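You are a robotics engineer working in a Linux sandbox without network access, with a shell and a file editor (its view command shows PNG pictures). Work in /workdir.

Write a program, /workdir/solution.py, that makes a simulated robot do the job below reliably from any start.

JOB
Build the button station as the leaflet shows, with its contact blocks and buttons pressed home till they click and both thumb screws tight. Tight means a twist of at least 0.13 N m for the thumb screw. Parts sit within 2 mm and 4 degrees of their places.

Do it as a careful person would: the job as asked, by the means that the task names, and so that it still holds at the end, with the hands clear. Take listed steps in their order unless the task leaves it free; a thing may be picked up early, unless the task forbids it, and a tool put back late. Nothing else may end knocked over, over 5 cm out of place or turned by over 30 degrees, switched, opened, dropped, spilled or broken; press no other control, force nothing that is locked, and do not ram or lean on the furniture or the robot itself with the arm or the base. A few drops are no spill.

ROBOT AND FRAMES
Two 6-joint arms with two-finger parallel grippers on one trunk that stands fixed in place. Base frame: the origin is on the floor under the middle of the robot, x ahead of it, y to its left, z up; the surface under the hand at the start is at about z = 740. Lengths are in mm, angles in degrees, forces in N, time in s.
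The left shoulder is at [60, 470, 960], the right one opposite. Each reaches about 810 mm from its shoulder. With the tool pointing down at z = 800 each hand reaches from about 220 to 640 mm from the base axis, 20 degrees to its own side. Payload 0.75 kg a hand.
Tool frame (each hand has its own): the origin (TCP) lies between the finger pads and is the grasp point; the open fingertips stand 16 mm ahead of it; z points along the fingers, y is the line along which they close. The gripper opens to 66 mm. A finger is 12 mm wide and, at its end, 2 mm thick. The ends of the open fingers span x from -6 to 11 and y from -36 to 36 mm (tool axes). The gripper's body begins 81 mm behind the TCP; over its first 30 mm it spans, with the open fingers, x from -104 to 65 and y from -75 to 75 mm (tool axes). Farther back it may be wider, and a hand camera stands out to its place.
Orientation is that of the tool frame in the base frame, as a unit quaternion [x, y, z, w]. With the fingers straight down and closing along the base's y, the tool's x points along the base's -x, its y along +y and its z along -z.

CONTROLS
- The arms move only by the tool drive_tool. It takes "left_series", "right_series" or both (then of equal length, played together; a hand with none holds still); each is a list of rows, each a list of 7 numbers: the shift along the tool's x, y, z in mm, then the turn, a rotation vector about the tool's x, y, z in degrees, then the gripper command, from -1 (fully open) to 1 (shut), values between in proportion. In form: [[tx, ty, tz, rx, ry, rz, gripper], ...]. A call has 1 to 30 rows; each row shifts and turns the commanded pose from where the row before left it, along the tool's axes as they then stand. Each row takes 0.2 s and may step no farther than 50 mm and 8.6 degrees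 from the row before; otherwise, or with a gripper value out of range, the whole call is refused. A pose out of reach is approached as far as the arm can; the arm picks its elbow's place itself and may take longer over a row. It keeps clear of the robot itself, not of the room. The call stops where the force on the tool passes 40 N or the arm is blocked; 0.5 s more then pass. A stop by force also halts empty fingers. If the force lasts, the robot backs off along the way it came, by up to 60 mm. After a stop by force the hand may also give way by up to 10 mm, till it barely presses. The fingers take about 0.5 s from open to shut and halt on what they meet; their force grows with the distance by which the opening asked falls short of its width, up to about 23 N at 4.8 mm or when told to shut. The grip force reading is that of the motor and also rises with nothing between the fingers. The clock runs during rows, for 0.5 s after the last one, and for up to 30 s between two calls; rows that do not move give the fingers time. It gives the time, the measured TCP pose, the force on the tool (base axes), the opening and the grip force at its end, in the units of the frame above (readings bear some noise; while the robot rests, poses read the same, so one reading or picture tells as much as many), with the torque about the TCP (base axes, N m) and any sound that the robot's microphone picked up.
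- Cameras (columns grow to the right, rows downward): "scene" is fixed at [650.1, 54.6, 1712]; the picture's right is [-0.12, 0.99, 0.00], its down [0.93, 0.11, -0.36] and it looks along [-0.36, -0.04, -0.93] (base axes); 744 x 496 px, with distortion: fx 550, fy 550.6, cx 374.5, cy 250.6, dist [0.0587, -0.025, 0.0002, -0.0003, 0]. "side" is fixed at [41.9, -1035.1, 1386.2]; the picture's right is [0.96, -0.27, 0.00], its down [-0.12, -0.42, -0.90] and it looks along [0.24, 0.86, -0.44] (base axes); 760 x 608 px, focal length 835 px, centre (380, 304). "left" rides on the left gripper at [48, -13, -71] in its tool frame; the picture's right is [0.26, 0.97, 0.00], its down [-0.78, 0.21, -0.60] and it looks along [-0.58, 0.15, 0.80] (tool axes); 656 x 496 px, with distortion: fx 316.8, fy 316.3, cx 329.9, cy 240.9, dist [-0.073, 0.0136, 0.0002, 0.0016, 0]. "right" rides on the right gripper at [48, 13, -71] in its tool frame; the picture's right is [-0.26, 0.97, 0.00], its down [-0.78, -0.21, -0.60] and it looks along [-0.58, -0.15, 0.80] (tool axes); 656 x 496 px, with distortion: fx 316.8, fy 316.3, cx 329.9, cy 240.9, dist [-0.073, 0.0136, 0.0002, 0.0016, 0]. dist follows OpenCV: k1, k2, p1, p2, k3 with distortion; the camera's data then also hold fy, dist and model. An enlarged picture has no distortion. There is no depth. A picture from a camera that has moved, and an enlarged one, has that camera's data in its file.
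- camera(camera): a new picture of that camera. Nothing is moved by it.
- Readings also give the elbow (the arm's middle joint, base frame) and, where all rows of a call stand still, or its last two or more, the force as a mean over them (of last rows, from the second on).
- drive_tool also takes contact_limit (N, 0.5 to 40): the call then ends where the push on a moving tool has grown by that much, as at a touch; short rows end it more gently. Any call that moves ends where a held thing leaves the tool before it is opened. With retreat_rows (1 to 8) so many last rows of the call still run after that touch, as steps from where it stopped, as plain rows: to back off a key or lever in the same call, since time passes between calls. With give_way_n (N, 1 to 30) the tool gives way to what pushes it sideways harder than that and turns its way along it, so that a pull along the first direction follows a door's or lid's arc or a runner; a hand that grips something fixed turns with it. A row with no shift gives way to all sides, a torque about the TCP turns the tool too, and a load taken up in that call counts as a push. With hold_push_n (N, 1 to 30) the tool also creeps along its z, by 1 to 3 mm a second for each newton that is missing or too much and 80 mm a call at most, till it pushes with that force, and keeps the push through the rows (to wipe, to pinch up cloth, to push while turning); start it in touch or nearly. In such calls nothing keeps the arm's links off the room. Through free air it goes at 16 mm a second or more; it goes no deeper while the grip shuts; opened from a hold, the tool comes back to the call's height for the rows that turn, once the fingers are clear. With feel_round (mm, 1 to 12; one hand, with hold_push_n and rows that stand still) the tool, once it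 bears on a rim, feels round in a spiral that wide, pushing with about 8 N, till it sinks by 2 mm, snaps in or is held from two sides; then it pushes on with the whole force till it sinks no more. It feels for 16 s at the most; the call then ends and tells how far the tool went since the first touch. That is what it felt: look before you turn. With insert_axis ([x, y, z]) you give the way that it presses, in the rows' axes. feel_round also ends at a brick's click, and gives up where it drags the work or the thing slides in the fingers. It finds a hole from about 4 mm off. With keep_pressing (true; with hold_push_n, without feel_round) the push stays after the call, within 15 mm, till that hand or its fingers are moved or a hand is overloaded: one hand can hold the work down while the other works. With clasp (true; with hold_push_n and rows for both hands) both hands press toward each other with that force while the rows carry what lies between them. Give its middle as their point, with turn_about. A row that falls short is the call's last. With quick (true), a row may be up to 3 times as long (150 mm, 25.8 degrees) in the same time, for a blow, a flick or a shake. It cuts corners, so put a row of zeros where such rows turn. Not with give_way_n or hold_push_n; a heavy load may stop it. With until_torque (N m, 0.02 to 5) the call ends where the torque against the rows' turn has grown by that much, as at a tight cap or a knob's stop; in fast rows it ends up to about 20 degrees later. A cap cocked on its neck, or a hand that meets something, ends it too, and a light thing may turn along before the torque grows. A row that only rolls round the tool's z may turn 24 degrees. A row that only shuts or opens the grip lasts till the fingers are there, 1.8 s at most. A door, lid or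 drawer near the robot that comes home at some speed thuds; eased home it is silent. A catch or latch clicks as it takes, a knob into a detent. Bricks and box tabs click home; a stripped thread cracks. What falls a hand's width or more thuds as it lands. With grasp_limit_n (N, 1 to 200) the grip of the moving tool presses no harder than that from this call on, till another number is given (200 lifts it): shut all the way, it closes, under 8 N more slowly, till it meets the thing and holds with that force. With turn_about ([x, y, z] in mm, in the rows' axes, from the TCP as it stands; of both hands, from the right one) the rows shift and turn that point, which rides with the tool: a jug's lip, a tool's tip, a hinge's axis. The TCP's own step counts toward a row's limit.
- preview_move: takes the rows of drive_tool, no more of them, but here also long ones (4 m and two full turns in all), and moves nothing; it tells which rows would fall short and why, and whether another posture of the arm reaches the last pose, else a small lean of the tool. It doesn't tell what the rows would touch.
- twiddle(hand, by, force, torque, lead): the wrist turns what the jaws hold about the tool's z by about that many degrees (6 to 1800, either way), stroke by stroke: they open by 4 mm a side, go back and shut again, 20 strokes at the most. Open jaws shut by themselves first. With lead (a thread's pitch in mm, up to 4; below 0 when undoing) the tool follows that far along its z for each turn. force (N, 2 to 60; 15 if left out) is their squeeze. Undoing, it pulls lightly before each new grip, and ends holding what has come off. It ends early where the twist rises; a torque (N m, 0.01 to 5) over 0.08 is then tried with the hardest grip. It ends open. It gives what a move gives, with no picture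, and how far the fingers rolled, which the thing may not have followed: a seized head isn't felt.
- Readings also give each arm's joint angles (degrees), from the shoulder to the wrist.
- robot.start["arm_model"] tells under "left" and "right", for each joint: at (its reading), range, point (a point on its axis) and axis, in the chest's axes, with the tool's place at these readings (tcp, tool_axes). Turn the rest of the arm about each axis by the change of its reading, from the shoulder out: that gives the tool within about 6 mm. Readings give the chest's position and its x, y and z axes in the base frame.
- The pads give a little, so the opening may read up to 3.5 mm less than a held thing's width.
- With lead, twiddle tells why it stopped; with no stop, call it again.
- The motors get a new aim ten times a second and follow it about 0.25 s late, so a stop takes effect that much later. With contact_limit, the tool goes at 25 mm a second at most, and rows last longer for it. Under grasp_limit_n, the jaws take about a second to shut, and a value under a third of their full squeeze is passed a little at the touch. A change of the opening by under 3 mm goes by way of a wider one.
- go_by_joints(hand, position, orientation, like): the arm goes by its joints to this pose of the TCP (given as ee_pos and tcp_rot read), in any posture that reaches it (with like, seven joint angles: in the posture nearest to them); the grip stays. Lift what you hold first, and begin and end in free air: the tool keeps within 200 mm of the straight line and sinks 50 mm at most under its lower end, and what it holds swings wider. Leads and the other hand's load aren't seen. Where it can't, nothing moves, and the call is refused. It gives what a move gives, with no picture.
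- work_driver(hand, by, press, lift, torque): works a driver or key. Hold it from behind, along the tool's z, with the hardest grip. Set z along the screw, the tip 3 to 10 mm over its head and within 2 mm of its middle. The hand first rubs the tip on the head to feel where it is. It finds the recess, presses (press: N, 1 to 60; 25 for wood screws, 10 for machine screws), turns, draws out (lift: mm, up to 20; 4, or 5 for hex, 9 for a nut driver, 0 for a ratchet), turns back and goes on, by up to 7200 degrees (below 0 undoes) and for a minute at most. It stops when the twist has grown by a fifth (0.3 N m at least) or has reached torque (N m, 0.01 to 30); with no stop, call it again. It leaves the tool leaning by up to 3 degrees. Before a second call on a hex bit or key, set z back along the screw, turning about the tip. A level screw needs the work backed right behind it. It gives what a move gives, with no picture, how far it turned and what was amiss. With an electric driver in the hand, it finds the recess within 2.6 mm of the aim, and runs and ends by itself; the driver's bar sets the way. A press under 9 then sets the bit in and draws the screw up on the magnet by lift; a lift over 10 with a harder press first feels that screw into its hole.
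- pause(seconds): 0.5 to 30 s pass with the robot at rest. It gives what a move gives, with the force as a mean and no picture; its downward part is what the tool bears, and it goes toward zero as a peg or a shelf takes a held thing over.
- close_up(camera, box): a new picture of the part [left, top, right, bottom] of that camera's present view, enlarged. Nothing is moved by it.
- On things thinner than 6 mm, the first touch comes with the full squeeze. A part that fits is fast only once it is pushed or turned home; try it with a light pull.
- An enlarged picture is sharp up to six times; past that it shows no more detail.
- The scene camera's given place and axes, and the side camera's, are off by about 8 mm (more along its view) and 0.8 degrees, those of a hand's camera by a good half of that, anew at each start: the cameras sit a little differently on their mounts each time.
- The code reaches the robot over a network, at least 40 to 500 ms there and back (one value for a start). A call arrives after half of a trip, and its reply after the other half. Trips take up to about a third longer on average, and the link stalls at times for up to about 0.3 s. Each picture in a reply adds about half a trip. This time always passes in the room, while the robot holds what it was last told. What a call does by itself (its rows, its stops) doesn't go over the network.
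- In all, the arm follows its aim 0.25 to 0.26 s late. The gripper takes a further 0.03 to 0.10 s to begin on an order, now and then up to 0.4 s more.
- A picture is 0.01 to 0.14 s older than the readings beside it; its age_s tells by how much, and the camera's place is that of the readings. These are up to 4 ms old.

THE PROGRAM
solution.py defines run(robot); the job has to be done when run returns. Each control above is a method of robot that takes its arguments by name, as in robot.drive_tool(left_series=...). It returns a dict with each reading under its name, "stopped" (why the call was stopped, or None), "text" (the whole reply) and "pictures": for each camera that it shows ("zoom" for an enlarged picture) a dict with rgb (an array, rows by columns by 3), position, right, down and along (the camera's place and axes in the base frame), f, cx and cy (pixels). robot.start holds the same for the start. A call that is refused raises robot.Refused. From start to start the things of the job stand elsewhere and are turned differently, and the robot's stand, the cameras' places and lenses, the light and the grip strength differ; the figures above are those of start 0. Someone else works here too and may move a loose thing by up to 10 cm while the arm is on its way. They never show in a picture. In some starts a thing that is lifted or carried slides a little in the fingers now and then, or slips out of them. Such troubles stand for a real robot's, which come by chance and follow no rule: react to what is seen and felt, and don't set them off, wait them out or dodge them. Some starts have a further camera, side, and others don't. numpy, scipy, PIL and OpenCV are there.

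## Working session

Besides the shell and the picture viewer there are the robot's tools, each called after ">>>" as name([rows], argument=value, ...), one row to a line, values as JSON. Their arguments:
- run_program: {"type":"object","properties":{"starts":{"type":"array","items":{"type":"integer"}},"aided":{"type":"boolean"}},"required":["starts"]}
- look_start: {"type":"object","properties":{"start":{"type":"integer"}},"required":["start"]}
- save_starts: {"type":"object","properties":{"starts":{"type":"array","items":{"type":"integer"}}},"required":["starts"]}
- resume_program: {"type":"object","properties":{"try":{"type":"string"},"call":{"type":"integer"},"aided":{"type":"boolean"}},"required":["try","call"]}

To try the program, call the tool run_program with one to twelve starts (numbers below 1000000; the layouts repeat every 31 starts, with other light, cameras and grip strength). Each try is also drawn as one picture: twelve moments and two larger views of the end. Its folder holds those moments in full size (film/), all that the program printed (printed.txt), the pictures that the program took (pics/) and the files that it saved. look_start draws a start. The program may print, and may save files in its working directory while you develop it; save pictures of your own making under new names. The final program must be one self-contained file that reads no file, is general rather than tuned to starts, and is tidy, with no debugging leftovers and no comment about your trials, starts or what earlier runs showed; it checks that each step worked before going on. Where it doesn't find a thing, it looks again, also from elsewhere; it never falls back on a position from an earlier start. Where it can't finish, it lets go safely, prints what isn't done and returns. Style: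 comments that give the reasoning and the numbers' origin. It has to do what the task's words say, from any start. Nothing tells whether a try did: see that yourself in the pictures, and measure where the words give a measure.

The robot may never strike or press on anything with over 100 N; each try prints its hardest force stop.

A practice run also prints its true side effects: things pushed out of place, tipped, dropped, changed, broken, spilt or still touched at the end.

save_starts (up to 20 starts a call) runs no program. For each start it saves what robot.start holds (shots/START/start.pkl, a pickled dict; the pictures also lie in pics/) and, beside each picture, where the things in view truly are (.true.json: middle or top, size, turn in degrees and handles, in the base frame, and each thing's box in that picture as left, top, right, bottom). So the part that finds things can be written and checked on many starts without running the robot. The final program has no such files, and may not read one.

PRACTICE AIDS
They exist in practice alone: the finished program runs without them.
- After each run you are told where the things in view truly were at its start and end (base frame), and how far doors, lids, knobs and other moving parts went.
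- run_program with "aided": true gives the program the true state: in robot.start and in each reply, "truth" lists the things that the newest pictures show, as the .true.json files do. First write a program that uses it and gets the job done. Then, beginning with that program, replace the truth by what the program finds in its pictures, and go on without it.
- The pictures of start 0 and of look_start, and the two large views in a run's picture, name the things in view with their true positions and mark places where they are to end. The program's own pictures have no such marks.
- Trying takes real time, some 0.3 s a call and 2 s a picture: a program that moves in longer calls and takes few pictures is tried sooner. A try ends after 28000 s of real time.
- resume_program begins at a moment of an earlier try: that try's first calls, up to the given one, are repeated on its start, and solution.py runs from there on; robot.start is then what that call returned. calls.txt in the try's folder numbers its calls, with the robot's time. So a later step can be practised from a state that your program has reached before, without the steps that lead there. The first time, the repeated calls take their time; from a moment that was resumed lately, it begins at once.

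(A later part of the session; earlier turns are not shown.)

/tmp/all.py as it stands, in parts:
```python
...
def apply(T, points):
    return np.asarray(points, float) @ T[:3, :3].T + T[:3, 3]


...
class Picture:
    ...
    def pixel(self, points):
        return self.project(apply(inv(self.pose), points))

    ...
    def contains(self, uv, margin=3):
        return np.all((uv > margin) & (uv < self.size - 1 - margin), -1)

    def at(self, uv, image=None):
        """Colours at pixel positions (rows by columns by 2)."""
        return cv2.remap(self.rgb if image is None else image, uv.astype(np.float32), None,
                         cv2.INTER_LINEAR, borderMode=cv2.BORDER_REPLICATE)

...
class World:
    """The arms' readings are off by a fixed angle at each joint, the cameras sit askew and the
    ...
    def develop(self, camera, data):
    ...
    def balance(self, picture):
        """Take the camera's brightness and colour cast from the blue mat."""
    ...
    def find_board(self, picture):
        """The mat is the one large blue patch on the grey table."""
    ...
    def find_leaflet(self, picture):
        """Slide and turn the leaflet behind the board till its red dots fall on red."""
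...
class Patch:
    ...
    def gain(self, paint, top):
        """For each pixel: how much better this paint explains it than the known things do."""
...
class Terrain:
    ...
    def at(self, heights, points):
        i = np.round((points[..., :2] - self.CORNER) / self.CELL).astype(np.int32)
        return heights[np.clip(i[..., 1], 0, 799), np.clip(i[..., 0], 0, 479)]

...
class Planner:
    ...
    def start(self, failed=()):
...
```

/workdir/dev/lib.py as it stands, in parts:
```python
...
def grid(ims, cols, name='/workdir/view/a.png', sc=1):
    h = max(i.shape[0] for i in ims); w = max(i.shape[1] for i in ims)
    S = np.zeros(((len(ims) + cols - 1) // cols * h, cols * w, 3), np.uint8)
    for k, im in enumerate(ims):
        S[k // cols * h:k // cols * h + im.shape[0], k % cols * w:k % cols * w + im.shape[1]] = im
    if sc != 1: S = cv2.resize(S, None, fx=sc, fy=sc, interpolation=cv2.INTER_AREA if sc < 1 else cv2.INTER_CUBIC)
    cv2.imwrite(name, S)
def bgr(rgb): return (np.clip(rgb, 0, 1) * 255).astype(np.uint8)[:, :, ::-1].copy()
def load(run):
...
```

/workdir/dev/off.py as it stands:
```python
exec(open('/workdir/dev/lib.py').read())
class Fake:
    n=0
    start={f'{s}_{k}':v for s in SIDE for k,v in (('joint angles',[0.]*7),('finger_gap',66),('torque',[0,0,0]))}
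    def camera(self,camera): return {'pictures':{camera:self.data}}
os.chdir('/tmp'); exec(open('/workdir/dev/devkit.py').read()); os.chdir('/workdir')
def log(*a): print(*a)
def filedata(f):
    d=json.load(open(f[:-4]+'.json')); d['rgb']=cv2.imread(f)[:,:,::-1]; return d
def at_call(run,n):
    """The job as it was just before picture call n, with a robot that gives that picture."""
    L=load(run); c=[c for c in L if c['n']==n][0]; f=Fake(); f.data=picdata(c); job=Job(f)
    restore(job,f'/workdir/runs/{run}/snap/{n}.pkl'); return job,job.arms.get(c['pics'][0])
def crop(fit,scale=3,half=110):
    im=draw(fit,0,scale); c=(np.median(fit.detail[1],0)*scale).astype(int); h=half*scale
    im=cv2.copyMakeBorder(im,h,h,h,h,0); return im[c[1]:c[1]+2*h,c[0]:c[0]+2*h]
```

```bash
cd /workdir; cat dev/mk.sh dev/full.py dev/devkit.py dev/ed.py dev/unused.py; cat dev/recorder.py | head -60; cat dev/lib.py; cat dev/rep.sh; ls dev; ls shots | head -50; ls shots/0 shots/0/pics
```

```text
#!/bin/bash
# usage: mk.sh extra-files...   (concatenates src and the given development files into solution.py)
cd /workdir; cat src/[a-z]_*.py "$@" > solution.py; python -m py_compile solution.py && wc -l solution.py

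_run=run
def run(robot):
    _REC[0]=Recorder(robot); _run(_REC[0]); log('END cpu',round(_t.process_time()))

import pickle as _pickle, time as _t
np.set_printoptions(precision=2, suppress=True, linewidth=200)
_logf=open('log.txt','w')
_REC=[None]
def log(*a):
    print(f'[{_REC[0].n if _REC[0] else 0}]',*a,file=_logf,flush=True)
def dump(job,name):
    w=job.world
    _pickle.dump(dict(x=w.x,P=w.P,gains=w.gains,gaps=w.gaps,leaflet=w.leaflet,edge=w.table,parts=[(p.pose,p.seat) for p in w.parts],flags=[(p.checked,p.done) for p in w.parts],n=job.robot.n,
        arms={s:dict(q=a.q,gap=a.gap,opening=a.opening,lean=a.lean,aim=a.aim,hold=a.hold,held_gap=a.held_gap,parked=a.parked,part=w.parts.index(a.part) if a.part else None) for s,a in job.arms.items()}),open(name,'wb'))
def restore(job,name):
    d=_pickle.load(open(name,'rb')); w=job.world
    w.x,w.P,w.gains,w.gaps,w.leaflet,w.table=d['x'],d['P'],d['gains'],d['gaps'],d['leaflet'],d['edge']
    if np.ndim(w.table)==0: w.table=w.x[:2].copy()
    for p,(a,b) in zip(w.parts,d['parts']): p.pose,p.seat=a,b
    for p,(a,b) in zip(w.parts,d.get('flags',[])): p.checked,p.done=a,b
    for s,v in d['arms'].items():
        a=job.arms[s]; a.__dict__.update(v); w.postures[s]=a.q; a.part=None if v['part'] is None else w.parts[v['part']]
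_learn=World.learn
def _learn2(self,picture,search=False,fingers=False,held=None):
    t=_t.process_time(); before=picture.pose; ok=_learn(self,picture,search,fingers,held); f=self.last_fit
    log('learn',picture.camera,'fingers'*fingers,ok,f'sup {f.support:.2f} n {f.count} chi {f.x@f.x:.1f} moved',untwist(inv(before)@picture.pose).round(1),'board',self.x[:6].round(1),f'{_t.process_time()-t:.1f}s')
    return ok
World.learn=_learn2
def tiltof(T): return angle(T[:3,2],Z)
def tail(r):
    keys=('clock','left_','right_','left joints','right joints','chest')
    return ' / '.join(l for l in r['text'].split('\n') if not l.startswith(keys))
def state(arm,r):
    s=arm.side
    return f"tool {arm.tool[:3,3].round(1)} F {r.get(s+'_force')} gap {r[s+'_finger_gap']} gf {r[s+'_grip_force']} t {r['clock']} stop {r['stopped']} :: {tail(r)}"
Job.log_aim=lambda self,off,r: log('aim',off.round(1),r.round(1),f'sup {self.last.support:.2f}')
Job.log_take=lambda self,off: log('take off',off.round(1))
def _log_enter(self,arm,seat):
    log('entered',arm.part.name,self.world.heard,'e',(arm.q-inverse(arm.side,arm.aim)).round(1) if arm.aim is not None else None,'z',round((inv(self.world.station()@seat)@arm.tool@inv(arm.hold))[2,3],1))
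Job.log_found=lambda self,part,found: log('found',part.name,[(f.colour,round(f.score),round(f.support,2),round(tiltof(f.pose))) for f in found[:3]],(found[0].centre-part.centre).round(1) if found else None)
Job.log_measure=lambda self,part,seat,f: log('measure',part.name,untwist(inv(self.world.station()@seat)@f.pose).round(1),f'sup {f.support:.2f}','z',round((inv(self.world.station())@f.pose)[2,3],1))
Job.log_stand=lambda self,T: log('stand',T[:3,3].round(1),round(tiltof(T),1),f'sup {self.last.support:.2f}')
Job.log_twist=lambda self,*a: log('twist',*np.round(a,2))
Job.log_move=lambda self,part,m: log('MOVE',part.name,'checked'*part.checked,'held'*(part.pose is None),*([m.side,'final' if m.final else 'stage',round(m.total,1),'w',round(m.width,1),'tilt',round(angle(m.take[:3,2],-Z)),round(angle((m.goal@m.grasp)[:3,2],-Z)),'at',m.take[:3,3].round(),'' if m.final else (m.goal[:2,3].round().tolist(),round(tiltof(m.goal)))] if m else [None]),f'cpu {_t.process_time():.0f}')
import traceback as _tb
Job.log_trouble=lambda self,t: log('TROUBLE',t,'' if isinstance(t,Trouble) else _tb.format_exc())
_survey=Job.survey
def _survey2(self,scene=None):
    _survey(self,scene); log('SURVEY',[(p.name.replace(' contact','').replace(' thumb',''),None if p.pose is None else (p.centre.round().astype(int).tolist(),round(tiltof(p.pose)))) for p in self.world.parts if p.seat is None])
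    if scene is not None: dump(self,'world.pkl')
Job.survey=_survey2
Job.log_enter=_log_enter
import os as _os
_JOB=[None]; _init=Job.__init__
def _init2(self,robot): _init(self,robot); _JOB[0]=self
Job.__init__=_init2
_shoot=World.shoot
def _shoot2(self,camera,box=None):
    if _REC[0] and _JOB[0]: _os.makedirs('snap',exist_ok=True); dump(_JOB[0],f'snap/{_REC[0].n+1}.pkl')
    return _shoot(self,camera,box)
World.shoot=_shoot2
class E:
    def __init__(s,p): s.p='/workdir/'+p; s.s=open(s.p).read()
    def rep(s,a,b):
        assert s.s.count(a)==1,(s.s.count(a),a); s.s=s.s.replace(a,b); open(s.p,'w').write(s.s); return s
    def between(s,a,b,new):
        i=s.s.index(a); j=s.s.index(b,i) if b else len(s.s); s.s=s.s[:i]+new+s.s[j:]; open(s.p,'w').write(s.s); return s
import ast,re,sys,collections
s=open(sys.argv[1]).read(); t=ast.parse(s)
names=collections.Counter(re.findall(r'[A-Za-z_]\w*',re.sub(r'#.*','',s)))
for n in ast.walk(t):
    if isinstance(n,(ast.FunctionDef,ast.ClassDef)) and names[n.name]<2: print('unused def',n.name)
    if isinstance(n,ast.Attribute) and isinstance(n.ctx,ast.Store) and not any(isinstance(m,ast.Attribute) and m.attr==n.attr and isinstance(m.ctx,ast.Load) for m in ast.walk(t)): print('attr never read',n.attr,n.lineno)
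    if isinstance(n,ast.alias) and names[n.asname or n.name]<2: print('import',n.name)
for n in t.body:
    if isinstance(n,ast.Assign):
        for m in ast.walk(n):
            if isinstance(m,ast.Name) and isinstance(m.ctx,ast.Store) and names[m.id]<2: print('const',m.id)
for f in ast.walk(t):
    if isinstance(f,ast.FunctionDef):
        loads={m.id for m in ast.walk(f) if isinstance(m,ast.Name) and isinstance(m.ctx,ast.Load)}
        for v in {m.id for m in ast.walk(f) if isinstance(m,ast.Name) and isinstance(m.ctx,ast.Store)}|{a.arg for a in f.args.args}:
            if v not in loads and v not in ('_','self'): print('local',f.name,v)

import json as _json, time as _time
class Recorder:
    """Development only: logs every call."""
    def __init__(self, robot):
        self._r=robot; self.start=robot.start; self.Refused=robot.Refused; self.n=0; self.tag=''
        self._f=open('calls.jsonl','w'); self._log('start',{},robot.start)
    def _log(self,name,k,r):
        d={a:b for a,b in r.items() if a not in('pictures','arm_model')}
        if 'truth' in d and name!='start' and not r.get('pictures'): d.pop('truth')
        self._f.write(_json.dumps(dict(n=self.n,call=name,tag=self.tag,args=k,r=d,pics=list(r.get('pictures',{}))),default=lambda o:np.asarray(o).tolist())+'\n'); self._f.flush()
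    def __getattr__(self,name):
        def call(**k):
            self.n+=1
            if self.n>1300: raise SystemError('development cap')
            try: r=getattr(self._r,name)(**k)
            except self.Refused as e:
                self._log(name,k,{'refused':str(e)}); raise
            self._log(name,k,r); return r
        return call
import glob, pickle, time, sys, os, json
for _f in sorted(glob.glob('/workdir/src/[a-z]_*.py')):
    exec(compile(open(_f).read(), _f, 'exec'))
np.set_printoptions(precision=2, suppress=True, linewidth=170)
def draw(fit, k=0, scale=1):
    edges, uv, miss, w = fit.detail
    o = sum(len(e.owner) for e in edges[:k]); e = edges[k]; n = len(e.owner)
    im = (np.clip(e.picture.rgb, 0, 1) * 255).astype(np.uint8)[:, :, ::-1].copy()
    im = cv2.resize(im, None, fx=scale, fy=scale, interpolation=cv2.INTER_CUBIC)
    for p, m, ww, a in zip(uv[o:o+n], miss[o:o+n], w[o:o+n], e.across):
        c = (0, 255, 0) if ww > .4 else (0, 255, 255) if ww > .1 else (0, 0, 255)
        P = ((p + .5) * scale - .5) * 16
        cv2.circle(im, tuple(int(v) for v in P), 14, c, -1, cv2.LINE_AA, 4)
    return im
def grid(ims, cols, name='/workdir/view/a.png', sc=1):
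    h = max(i.shape[0] for i in ims); w = max(i.shape[1] for i in ims)
    S = np.zeros(((len(ims) + cols - 1) // cols * h, cols * w, 3), np.uint8)
    for k, im in enumerate(ims):
        S[k // cols * h:k // cols * h + im.shape[0], k % cols * w:k % cols * w + im.shape[1]] = im
    if sc != 1: S = cv2.resize(S, None, fx=sc, fy=sc, interpolation=cv2.INTER_AREA if sc < 1 else cv2.INTER_CUBIC)
    cv2.imwrite(name, S)
def bgr(rgb): return (np.clip(rgb, 0, 1) * 255).astype(np.uint8)[:, :, ::-1].copy()
def load(run):
    L=[json.loads(l) for l in open(f'/workdir/runs/{run}/calls.jsonl')]
    last=L[0]['r']
    for c in L:
        if 'clock' in c['r']: last=c['r']
        c['read']=last; c['run']=run
    files=sorted((f for f in glob.glob(f'/workdir/runs/{run}/pics/*.json') if not os.path.basename(f).startswith('000') and 'true' not in f),key=lambda f:int(os.path.basename(f).split('_')[0]))
    cs=[c for c in L[1:] if c['pics']]
    for c,f in zip(cs,files[max(0,len(files)-len(cs)):]): c['file']=f[:-5]
    return L
def picdata(c,cam=None):
    cam=cam or c['pics'][0]
    b=c.get('file') or f"/workdir/runs/{c['run']}/pics/000_{cam}"
    d=json.load(open(b+'.json')); d['rgb']=cv2.imread(b+'.png')[:,:,::-1]
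    return d
def jq(r,side): return np.array(r[side+'_joint angles'])[[0,1,3,4,5,6]]
def rp(r,side): return pose(Rotation.from_quat(r[side+'_tcp_rot']).as_matrix(),r[side+'_ee_pos'])
def sources(meshes, local):
    """for each local point: global vertex ids and t of the nearest edge"""
    off=np.cumsum([0]+[len(m.points) for m in meshes]); V=np.vstack([m.points for m in meshes])
    E=np.vstack([m.edges[:,:2]+o for m,o in zip(meshes,off)])
    a=V[E[:,0]].astype('f'); d=(V[E[:,1]]-V[E[:,0]]).astype('f'); loc=local.astype('f')
    t=np.clip((loc@d.T-(a*d).sum(1))/(d*d).sum(1),0,1)
    dist=sum((loc[:,None,k]-a[None,:,k]-t*d[None,:,k])**2 for k in range(3))
    i=dist.argmin(1)
    return E[i,0],E[i,1],t[np.arange(len(i)),i]
def dims_step(fits, make, D, keys, item=0, prior=1.0):
    """one Gauss-Newton step on the dimensions; fits are refined Fits"""
    M=make(D); V=np.vstack([m.points for m in M])
    dV=[(np.vstack([m.points for m in make({**D,k:D[k]+.01})])-V)/.01 for k in keys]
    H=np.eye(len(keys))/prior**2; g=np.zeros(len(keys))
    for f in fits:
        edges,uv,miss,w=f.detail
        _,J=f.linear(edges); items=f.place(f.x)
        A=np.einsum('ni,nik->nk',np.vstack([e.across for e in edges]),J)
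        Bs=[]
        for e,it in zip(edges,items):
            i0,i1,t=sources(M,e.local); p0=e.pixels(it); own=(np.isin(e.owner,item))[:,None]
            Bs.append(np.stack([((e.picture.project(e.points(it,own*.01*(d[i0]*(1-t[:,None])+d[i1]*t[:,None])))-p0)*e.across).sum(1)/.01 for d in dV],1))
        Bm=np.vstack(Bs)
        sigma=np.concatenate([np.hypot(0.5,0.2*e.picture.f/e.depth) for e in edges]); W=.25*w/sigma**2
        Haa=A.T*W@A+np.eye(A.shape[1]); Hab=A.T*W@Bm; ga=A.T*W@miss-f.x
        H+=Bm.T*W@Bm-Hab.T@np.linalg.solve(Haa,Hab); g+=Bm.T*W@miss-Hab.T@np.linalg.solve(Haa,ga)
    s=np.linalg.solve(H,g); sd=np.sqrt(np.diag(inv(H)))
    print(' '.join(f'{k}={D[k]+a:.2f}({b:.2f})' for k,a,b in zip(keys,s,sd)))
    return {**D,**{k:D[k]+a for k,a in zip(keys,s)}}
def survey(p, items, step=9):
    u,v=np.meshgrid(np.arange(4,p.size[0]-4,step),np.arange(4,p.size[1]-4,step)); uv=np.stack([u,v],-1).astype(float)
    d,o,pa,n=cast(items,p.rays(uv.reshape(-1,2)))
    return p.at(uv,p.raw).reshape(-1,3),o,pa,n
def mat_gain(p,items):
    c,o,pa,n=survey(p,items); m=(o>=0)&(pa==MATERIALS.index('mat')); c=c[m]
    c=c[(c[:,2]>1.2*c[:,0])&(c[:,2]>.22)]
    return np.median(c,0)/PAINT['mat'] if len(c)>50 else None
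def boardpose(c,L):
    for d in L[:c['n']+1][::-1]:
        for t in d['r'].get('truth',[]):
            if t['name']=='station kit board': return pose(rot([0,0,t['yaw']+90]),[*t['centre'][:2],0])
def dims_multi(fits, make, D, keys, prior=1.0):
    """make(D) gives one mesh list per fitted item"""
    def verts(D): return [np.vstack([m.points for m in M]) for M in make(D)]
    MM=make(D); V=verts(D); dV=[[(a-b)/.01 for a,b in zip(verts({**D,k:D[k]+.01}),V)] for k in keys]
    H=np.eye(len(keys))/prior**2; g=np.zeros(len(keys))
    for f in fits:
        edges,uv,miss,w=f.detail
        _,J=f.linear(edges); items=f.place(f.x)
        A=np.einsum('ni,nik->nk',np.vstack([e.across for e in edges]),J)
        Bs=[]
        for e,it in zip(edges,items):
            if not len(e.owner): continue
            off=np.zeros((len(keys),len(e.owner),3))
            for k,M in enumerate(MM):
                m=e.owner==k
                if m.any():
                    i0,i1,t=sources(M,e.local[m])
                    for j,d in enumerate(dV): off[j,m]=d[k][i0]*(1-t[:,None])+d[k][i1]*t[:,None]
            p0=e.pixels(it)
            Bs.append(np.stack([((e.picture.project(e.points(it,.01*o))-p0)*e.across).sum(1)/.01 for o in off],1))
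        Bm=np.vstack(Bs)
        sigma=np.concatenate([np.hypot(0.5,0.2*e.picture.f/e.depth) for e in edges]); W=.25*w/sigma**2
        Haa=A.T*W@A+np.eye(A.shape[1]); Hab=A.T*W@Bm; ga=A.T*W@miss-f.x
        H+=Bm.T*W@Bm-Hab.T@np.linalg.solve(Haa,Hab); g+=Bm.T*W@miss-Hab.T@np.linalg.solve(Haa,ga)
    s=np.linalg.solve(H,g); sd=np.sqrt(np.diag(inv(H)))
    print(' '.join(f'{k}={D[k]+a:.2f}({b:.2f})' for k,a,b in zip(keys,s,sd)))
    return {**D,**{k:D[k]+a for k,a in zip(keys,s)}}
#!/bin/bash
for r in /workdir/runs/$1_start*; do echo "== $(basename $r) $(tail -1 $r/log.txt | cut -c1-30) $(stat -c %y $r/log.txt | cut -c12-16) $(tail -1 $r/printed.txt | cut -c1-60)"
grep -e TROUBLE -e SURVEY -e 'entered [a-z]* [a-z]* *[a-z]*  e' $r/log.txt | grep -v 'entered cover' | tail -n +2 | sed 's/SURVEY.*/SURVEY/; s/TROUBLE the //; s/ e \[.*\]//; s/ thumb//; s/ contact//' | cut -c1-70 | head -${2:-14} | tr '\n' ';'; echo; done
ba1.pkl
ba1.py
ba2.py
ba3.pkl
ba3.py
ba4.py
ba5.py
ba6.py
base.py
be.py
cv.py
det1.py
det2.py
det3.py
devkit.py
dm.py
e1.py
e2.py
e3.py
e4.py
e5.py
ed.py
ex.py
ex2.py
fg1.py
fg2.py
fg3.py
fg4.py
full.py
ih.py
jt.py
k.py
kf.py
kf2.py
kin.pkl
kin0.py
kk.py
leaf.py
leaflets.pkl
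lf1.py
lf2.py
lf3.py
lib.py
m0.py
mk.sh
mont.py
off.py
pc.py
pd1.py
pl1.py
pl2.py
pl3.py
pl4.py
po.py
pv1.py
pv2.py
recorder.py
rep.sh
res.py
sheet.py
stat.py
sv.py
t1.py
tr.py
tr1.py
tr2.py
truth.pkl
unused.py
views.pkl
x1.py
x2.py
x3.py
x4.py
x5.py
x6.py
x7.py
x8.py
x9.py
0
1
10
11
12
13
14
15
16
17
18
19
2
20
21
22
23
24
25
26
27
28
29
3
30
4
5
6
7
8
9
shots/0:
pics
start.pkl

shots/0/pics:
000_left.json
000_left.png
000_left.true.json
000_right.json
000_right.png
000_right.true.json
000_scene.json
000_scene.png
000_scene.true.json
000_side.json
000_side.png
000_side.true.json
```

```bash
cd /workdir; cat dev/lf3.py | head -40; cat dev/sv.py | head -50; cat shots/0/pics/000_scene.true.json | head -c 2500
```

```text
exec(open('/workdir/dev/lib.py').read())
out={}
for k in range(31):
    st=pickle.load(open(f'/workdir/shots/{k}/start.pkl','rb')); w=World(None); p=w.develop('scene',st['pictures']['scene'])
    ok=w.find_board(p); w.balance(p); w.find_leaflet(p); out[k]=inv(w.board())@w.leaflet
    print(k,int(ok),out[k][:2,3].round(),round(heading(out[k][:,0])),end=' | ')
pickle.dump(out,open('/workdir/dev/leaflets.pkl','wb'))
# usage: sv.py runs...: replays each run's first survey and close looks, and compares with the truth
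exec(open('/workdir/dev/off.py').read())
def log(*a): pass
def truth_kind(t):
    n=t['name']
    return (BLOCK,n.split()[0]) if 'block' in n else (MUSHROOM,'red') if n=='red button' else (BUTTON,n.split()[0]) if 'button' in n and 'station' not in n else (SCREW,'black') if 'screw' in n else (COVER,'cover') if 'cover' in n else None
def versus(w,kind,colour,T,truth,corr):
    mid=apply(corr@T,(kind.points.min(0)+kind.points.max(0))/2)
    c=[t for t in truth if truth_kind(t)==(kind,colour)]
    if not c: return None
    t=min(c,key=lambda t:norm(mid-t['centre'])); return (mid-t['centre']),tiltof(T)-t['tilt'],t['tilt']
if __name__=='__main__':
  for run in sys.argv[1:]:
    L=load(run); lines=open(f'/workdir/runs/{run}/log.txt').read().splitlines(); num=lambda l:int(l[1:l.index(']')])
    n=num([l for l in lines if 'SURVEY' in l][0]); job,_=at_call(run,n-7); w=job.world; t0=time.time()
    corr=boardpose(L[n],L)@inv(w.board()); truth=[t for c in L[n-8:n+1] for t in c['r'].get('truth',[])]
    share_out(w,[w.develop('scene',picdata(c)) for c in L[n-7:n+1]],[p for p in w.parts if p.kind is not COVER]); out=[]
    for p in w.parts:
        v=p.pose is not None and versus(w,p.kind,p.colour,p.pose,truth,corr)
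        if not v or norm(v[0][:2])>9 or abs(v[0][2])>3.5 or abs(v[1])>10: out.append((p.name,v and (v[0].round().tolist(),round(v[1]),v[2])))
    print(run,'survey',out,round(time.time()-t0)); errs=[]
    for l in lines[:int(os.environ.get("CLOSE",9999))]:
        if '] found ' not in l: continue
        n=num(l); job,arm=at_call(run,n); w=job.world; part=[p for p in w.parts if p.name in l][0]
        corr=boardpose(L[n],L)@inv(w.board()); pic=arm.look()
        F=[f for f in identify(w,pic,part.centre,[part.kind],w.fixed()+w.loose(but=part),14,(part.colour,part.pose)) if f.plain and f.colour==part.colour]
        v=F and versus(w,part.kind,part.colour,F[0].pose,L[n]['r']['truth'],corr)
        if v: errs.append(np.r_[v[0],v[1]])
        if not v or norm(v[0][:2])>4 or abs(v[0][2])>2 or abs(v[1])>6: print('   ',n,part.name,v and (v[0].round(1).tolist(),round(v[1]),v[2]))
    print('   rms',np.sqrt((np.array(errs)**2).mean(0)),flush=True)
{"time_s": 0.0, "things": [{"name": "station cover", "centre": [480.0, -30.0, 767.0], "size": [232.0, 58.0, 36.0], "yaw": -90.0, "tilt": 0, "foot_top_z": [749.0, 785.0], "box": [267, 335, 409, 389]}, {"name": "white contact block", "centre": [292.0, 372.0, 755.0], "size": [18.0, 34.0, 31.0], "yaw": 10.0, "tilt": 0, "foot_top_z": [740.0, 771.0], "box": [563, 279, 589, 295]}, {"name": "green contact block", "centre": [289.0, 313.0, 755.0], "size": [18.0, 34.0, 31.0], "yaw": -179.0, "tilt": 0, "foot_top_z": [740.0, 771.0], "box": [531, 275, 554, 290]}, {"name": "blue contact block", "centre": [447.0, 268.0, 764.0], "size": [18.0, 34.0, 31.0], "yaw": 100.0, "tilt": 0, "foot_top_z": [749.0, 780.0], "box": [507, 353, 525, 377]}, {"name": "red contact block", "centre": [511.0, 204.0, 764.0], "size": [18.0, 34.0, 31.0], "yaw": 135.0, "tilt": 0,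 "foot_top_z": [749.0, 780.0], "box": [464, 387, 488, 412]}, {"name": "white button", "centre": [465.0, -303.0, 763.0], "size": [29.0, 29.0, 29.0], "yaw": 114.0, "tilt": 0, "foot_top_z": [749.0, 778.0], "box": [173, 325, 192, 343]}, {"name": "green button", "centre": [306.0, -263.0, 763.0], "size": [29.0, 29.0, 29.0], "yaw": 178.0, "tilt": 0, "foot_top_z": [749.0, 778.0], "box": [218, 243, 235, 260]}, {"name": "blue button", "centre": [517.0, -255.0, 763.0], "size": [29.0, 29.0, 29.0], "yaw": -60.0, "tilt": 0, "foot_top_z": [749.0, 778.0], "box": [193, 359, 213, 377]}, {"name": "red button", "centre": [403.0, -257.0, 767.0], "size": [36.0, 36.0, 37.0], "yaw": 111.0, "tilt": 0, "foot_top_z": [749.0, 786.0], "box": [205, 291, 228, 312]}, {"name": "thumb screw", "centre": [415.0, -48.0, 759.0], "size": [20.0, 20.0, 58.0], "yaw": 90.0, "tilt": 90, "foot_top_z": [749.0, 769.0], "box": [327, 309, 339, 342]}, {"name": "thumb screw", "centre": [601.0, 57.0, 750.0], "size": [20.0, 20.0, 58.0], "yaw": -1.0, "tilt": 90, "foot_top_z": [736.0, 764.0], "box": [363, 436, 399, 450]}, {"name": "station base", "centre": [345.0, -21.0, 760.0], "size": [250.0, 58.0, 22.0], "yaw": -90.0, "tilt": 0, "foot_top_z": [749.0, 771.0], "box": [284, 265, 425, 312]}, {"name": "station kit board", "centre": [405.0, -30.0, 767.0], "size": [640.0, 280.0, 55.0], "yaw": -90.0, "tilt": 0, "foot_top_z": [740.0, 795.0], "box": [147, 231, 529, 429]}]}
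```

View /workdir/start0/pics/000_scene.png

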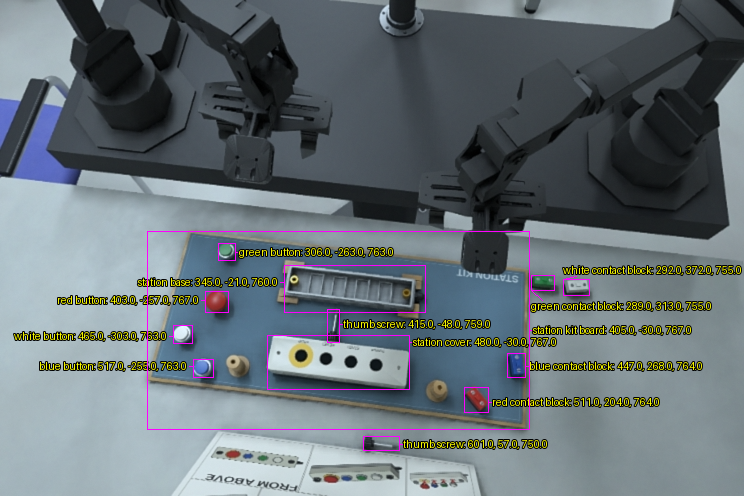

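```bash
cd /workdir; export OMP_NUM_THREADS=1; cat > dev/lf4.py <<'EOF'
exec(open('/workdir/dev/lib.py').read())
ims=[]
for k in range(31):
    st=pickle.load(open(f'/workdir/shots/{k}/start.pkl','rb')); w=World(None); p=w.develop('scene',st['pictures']['scene'])
    ok=w.find_board(p); w.balance(p); w.find_leaflet(p)
    s,y=np.meshgrid(np.linspace(1,0,200),np.linspace(210,-210,300),indexing='ij')
    pts=apply(w.leaflet,np.stack([153*s,y,265*s],-1))
    im=bgr(p.at(p.pixel(pts),p.raw/p.gain.astype('f'))*p.contains(p.pixel(pts),0)[...,None])[70:]
    im=np.ascontiguousarray(im); cv2.putText(im,str(k),(2,14),0,.5,(0,0,255),1); ims.append(im)
grid(ims,5,sc=1)
EOF
python dev/lf4.py
```

```text
(no output)
```

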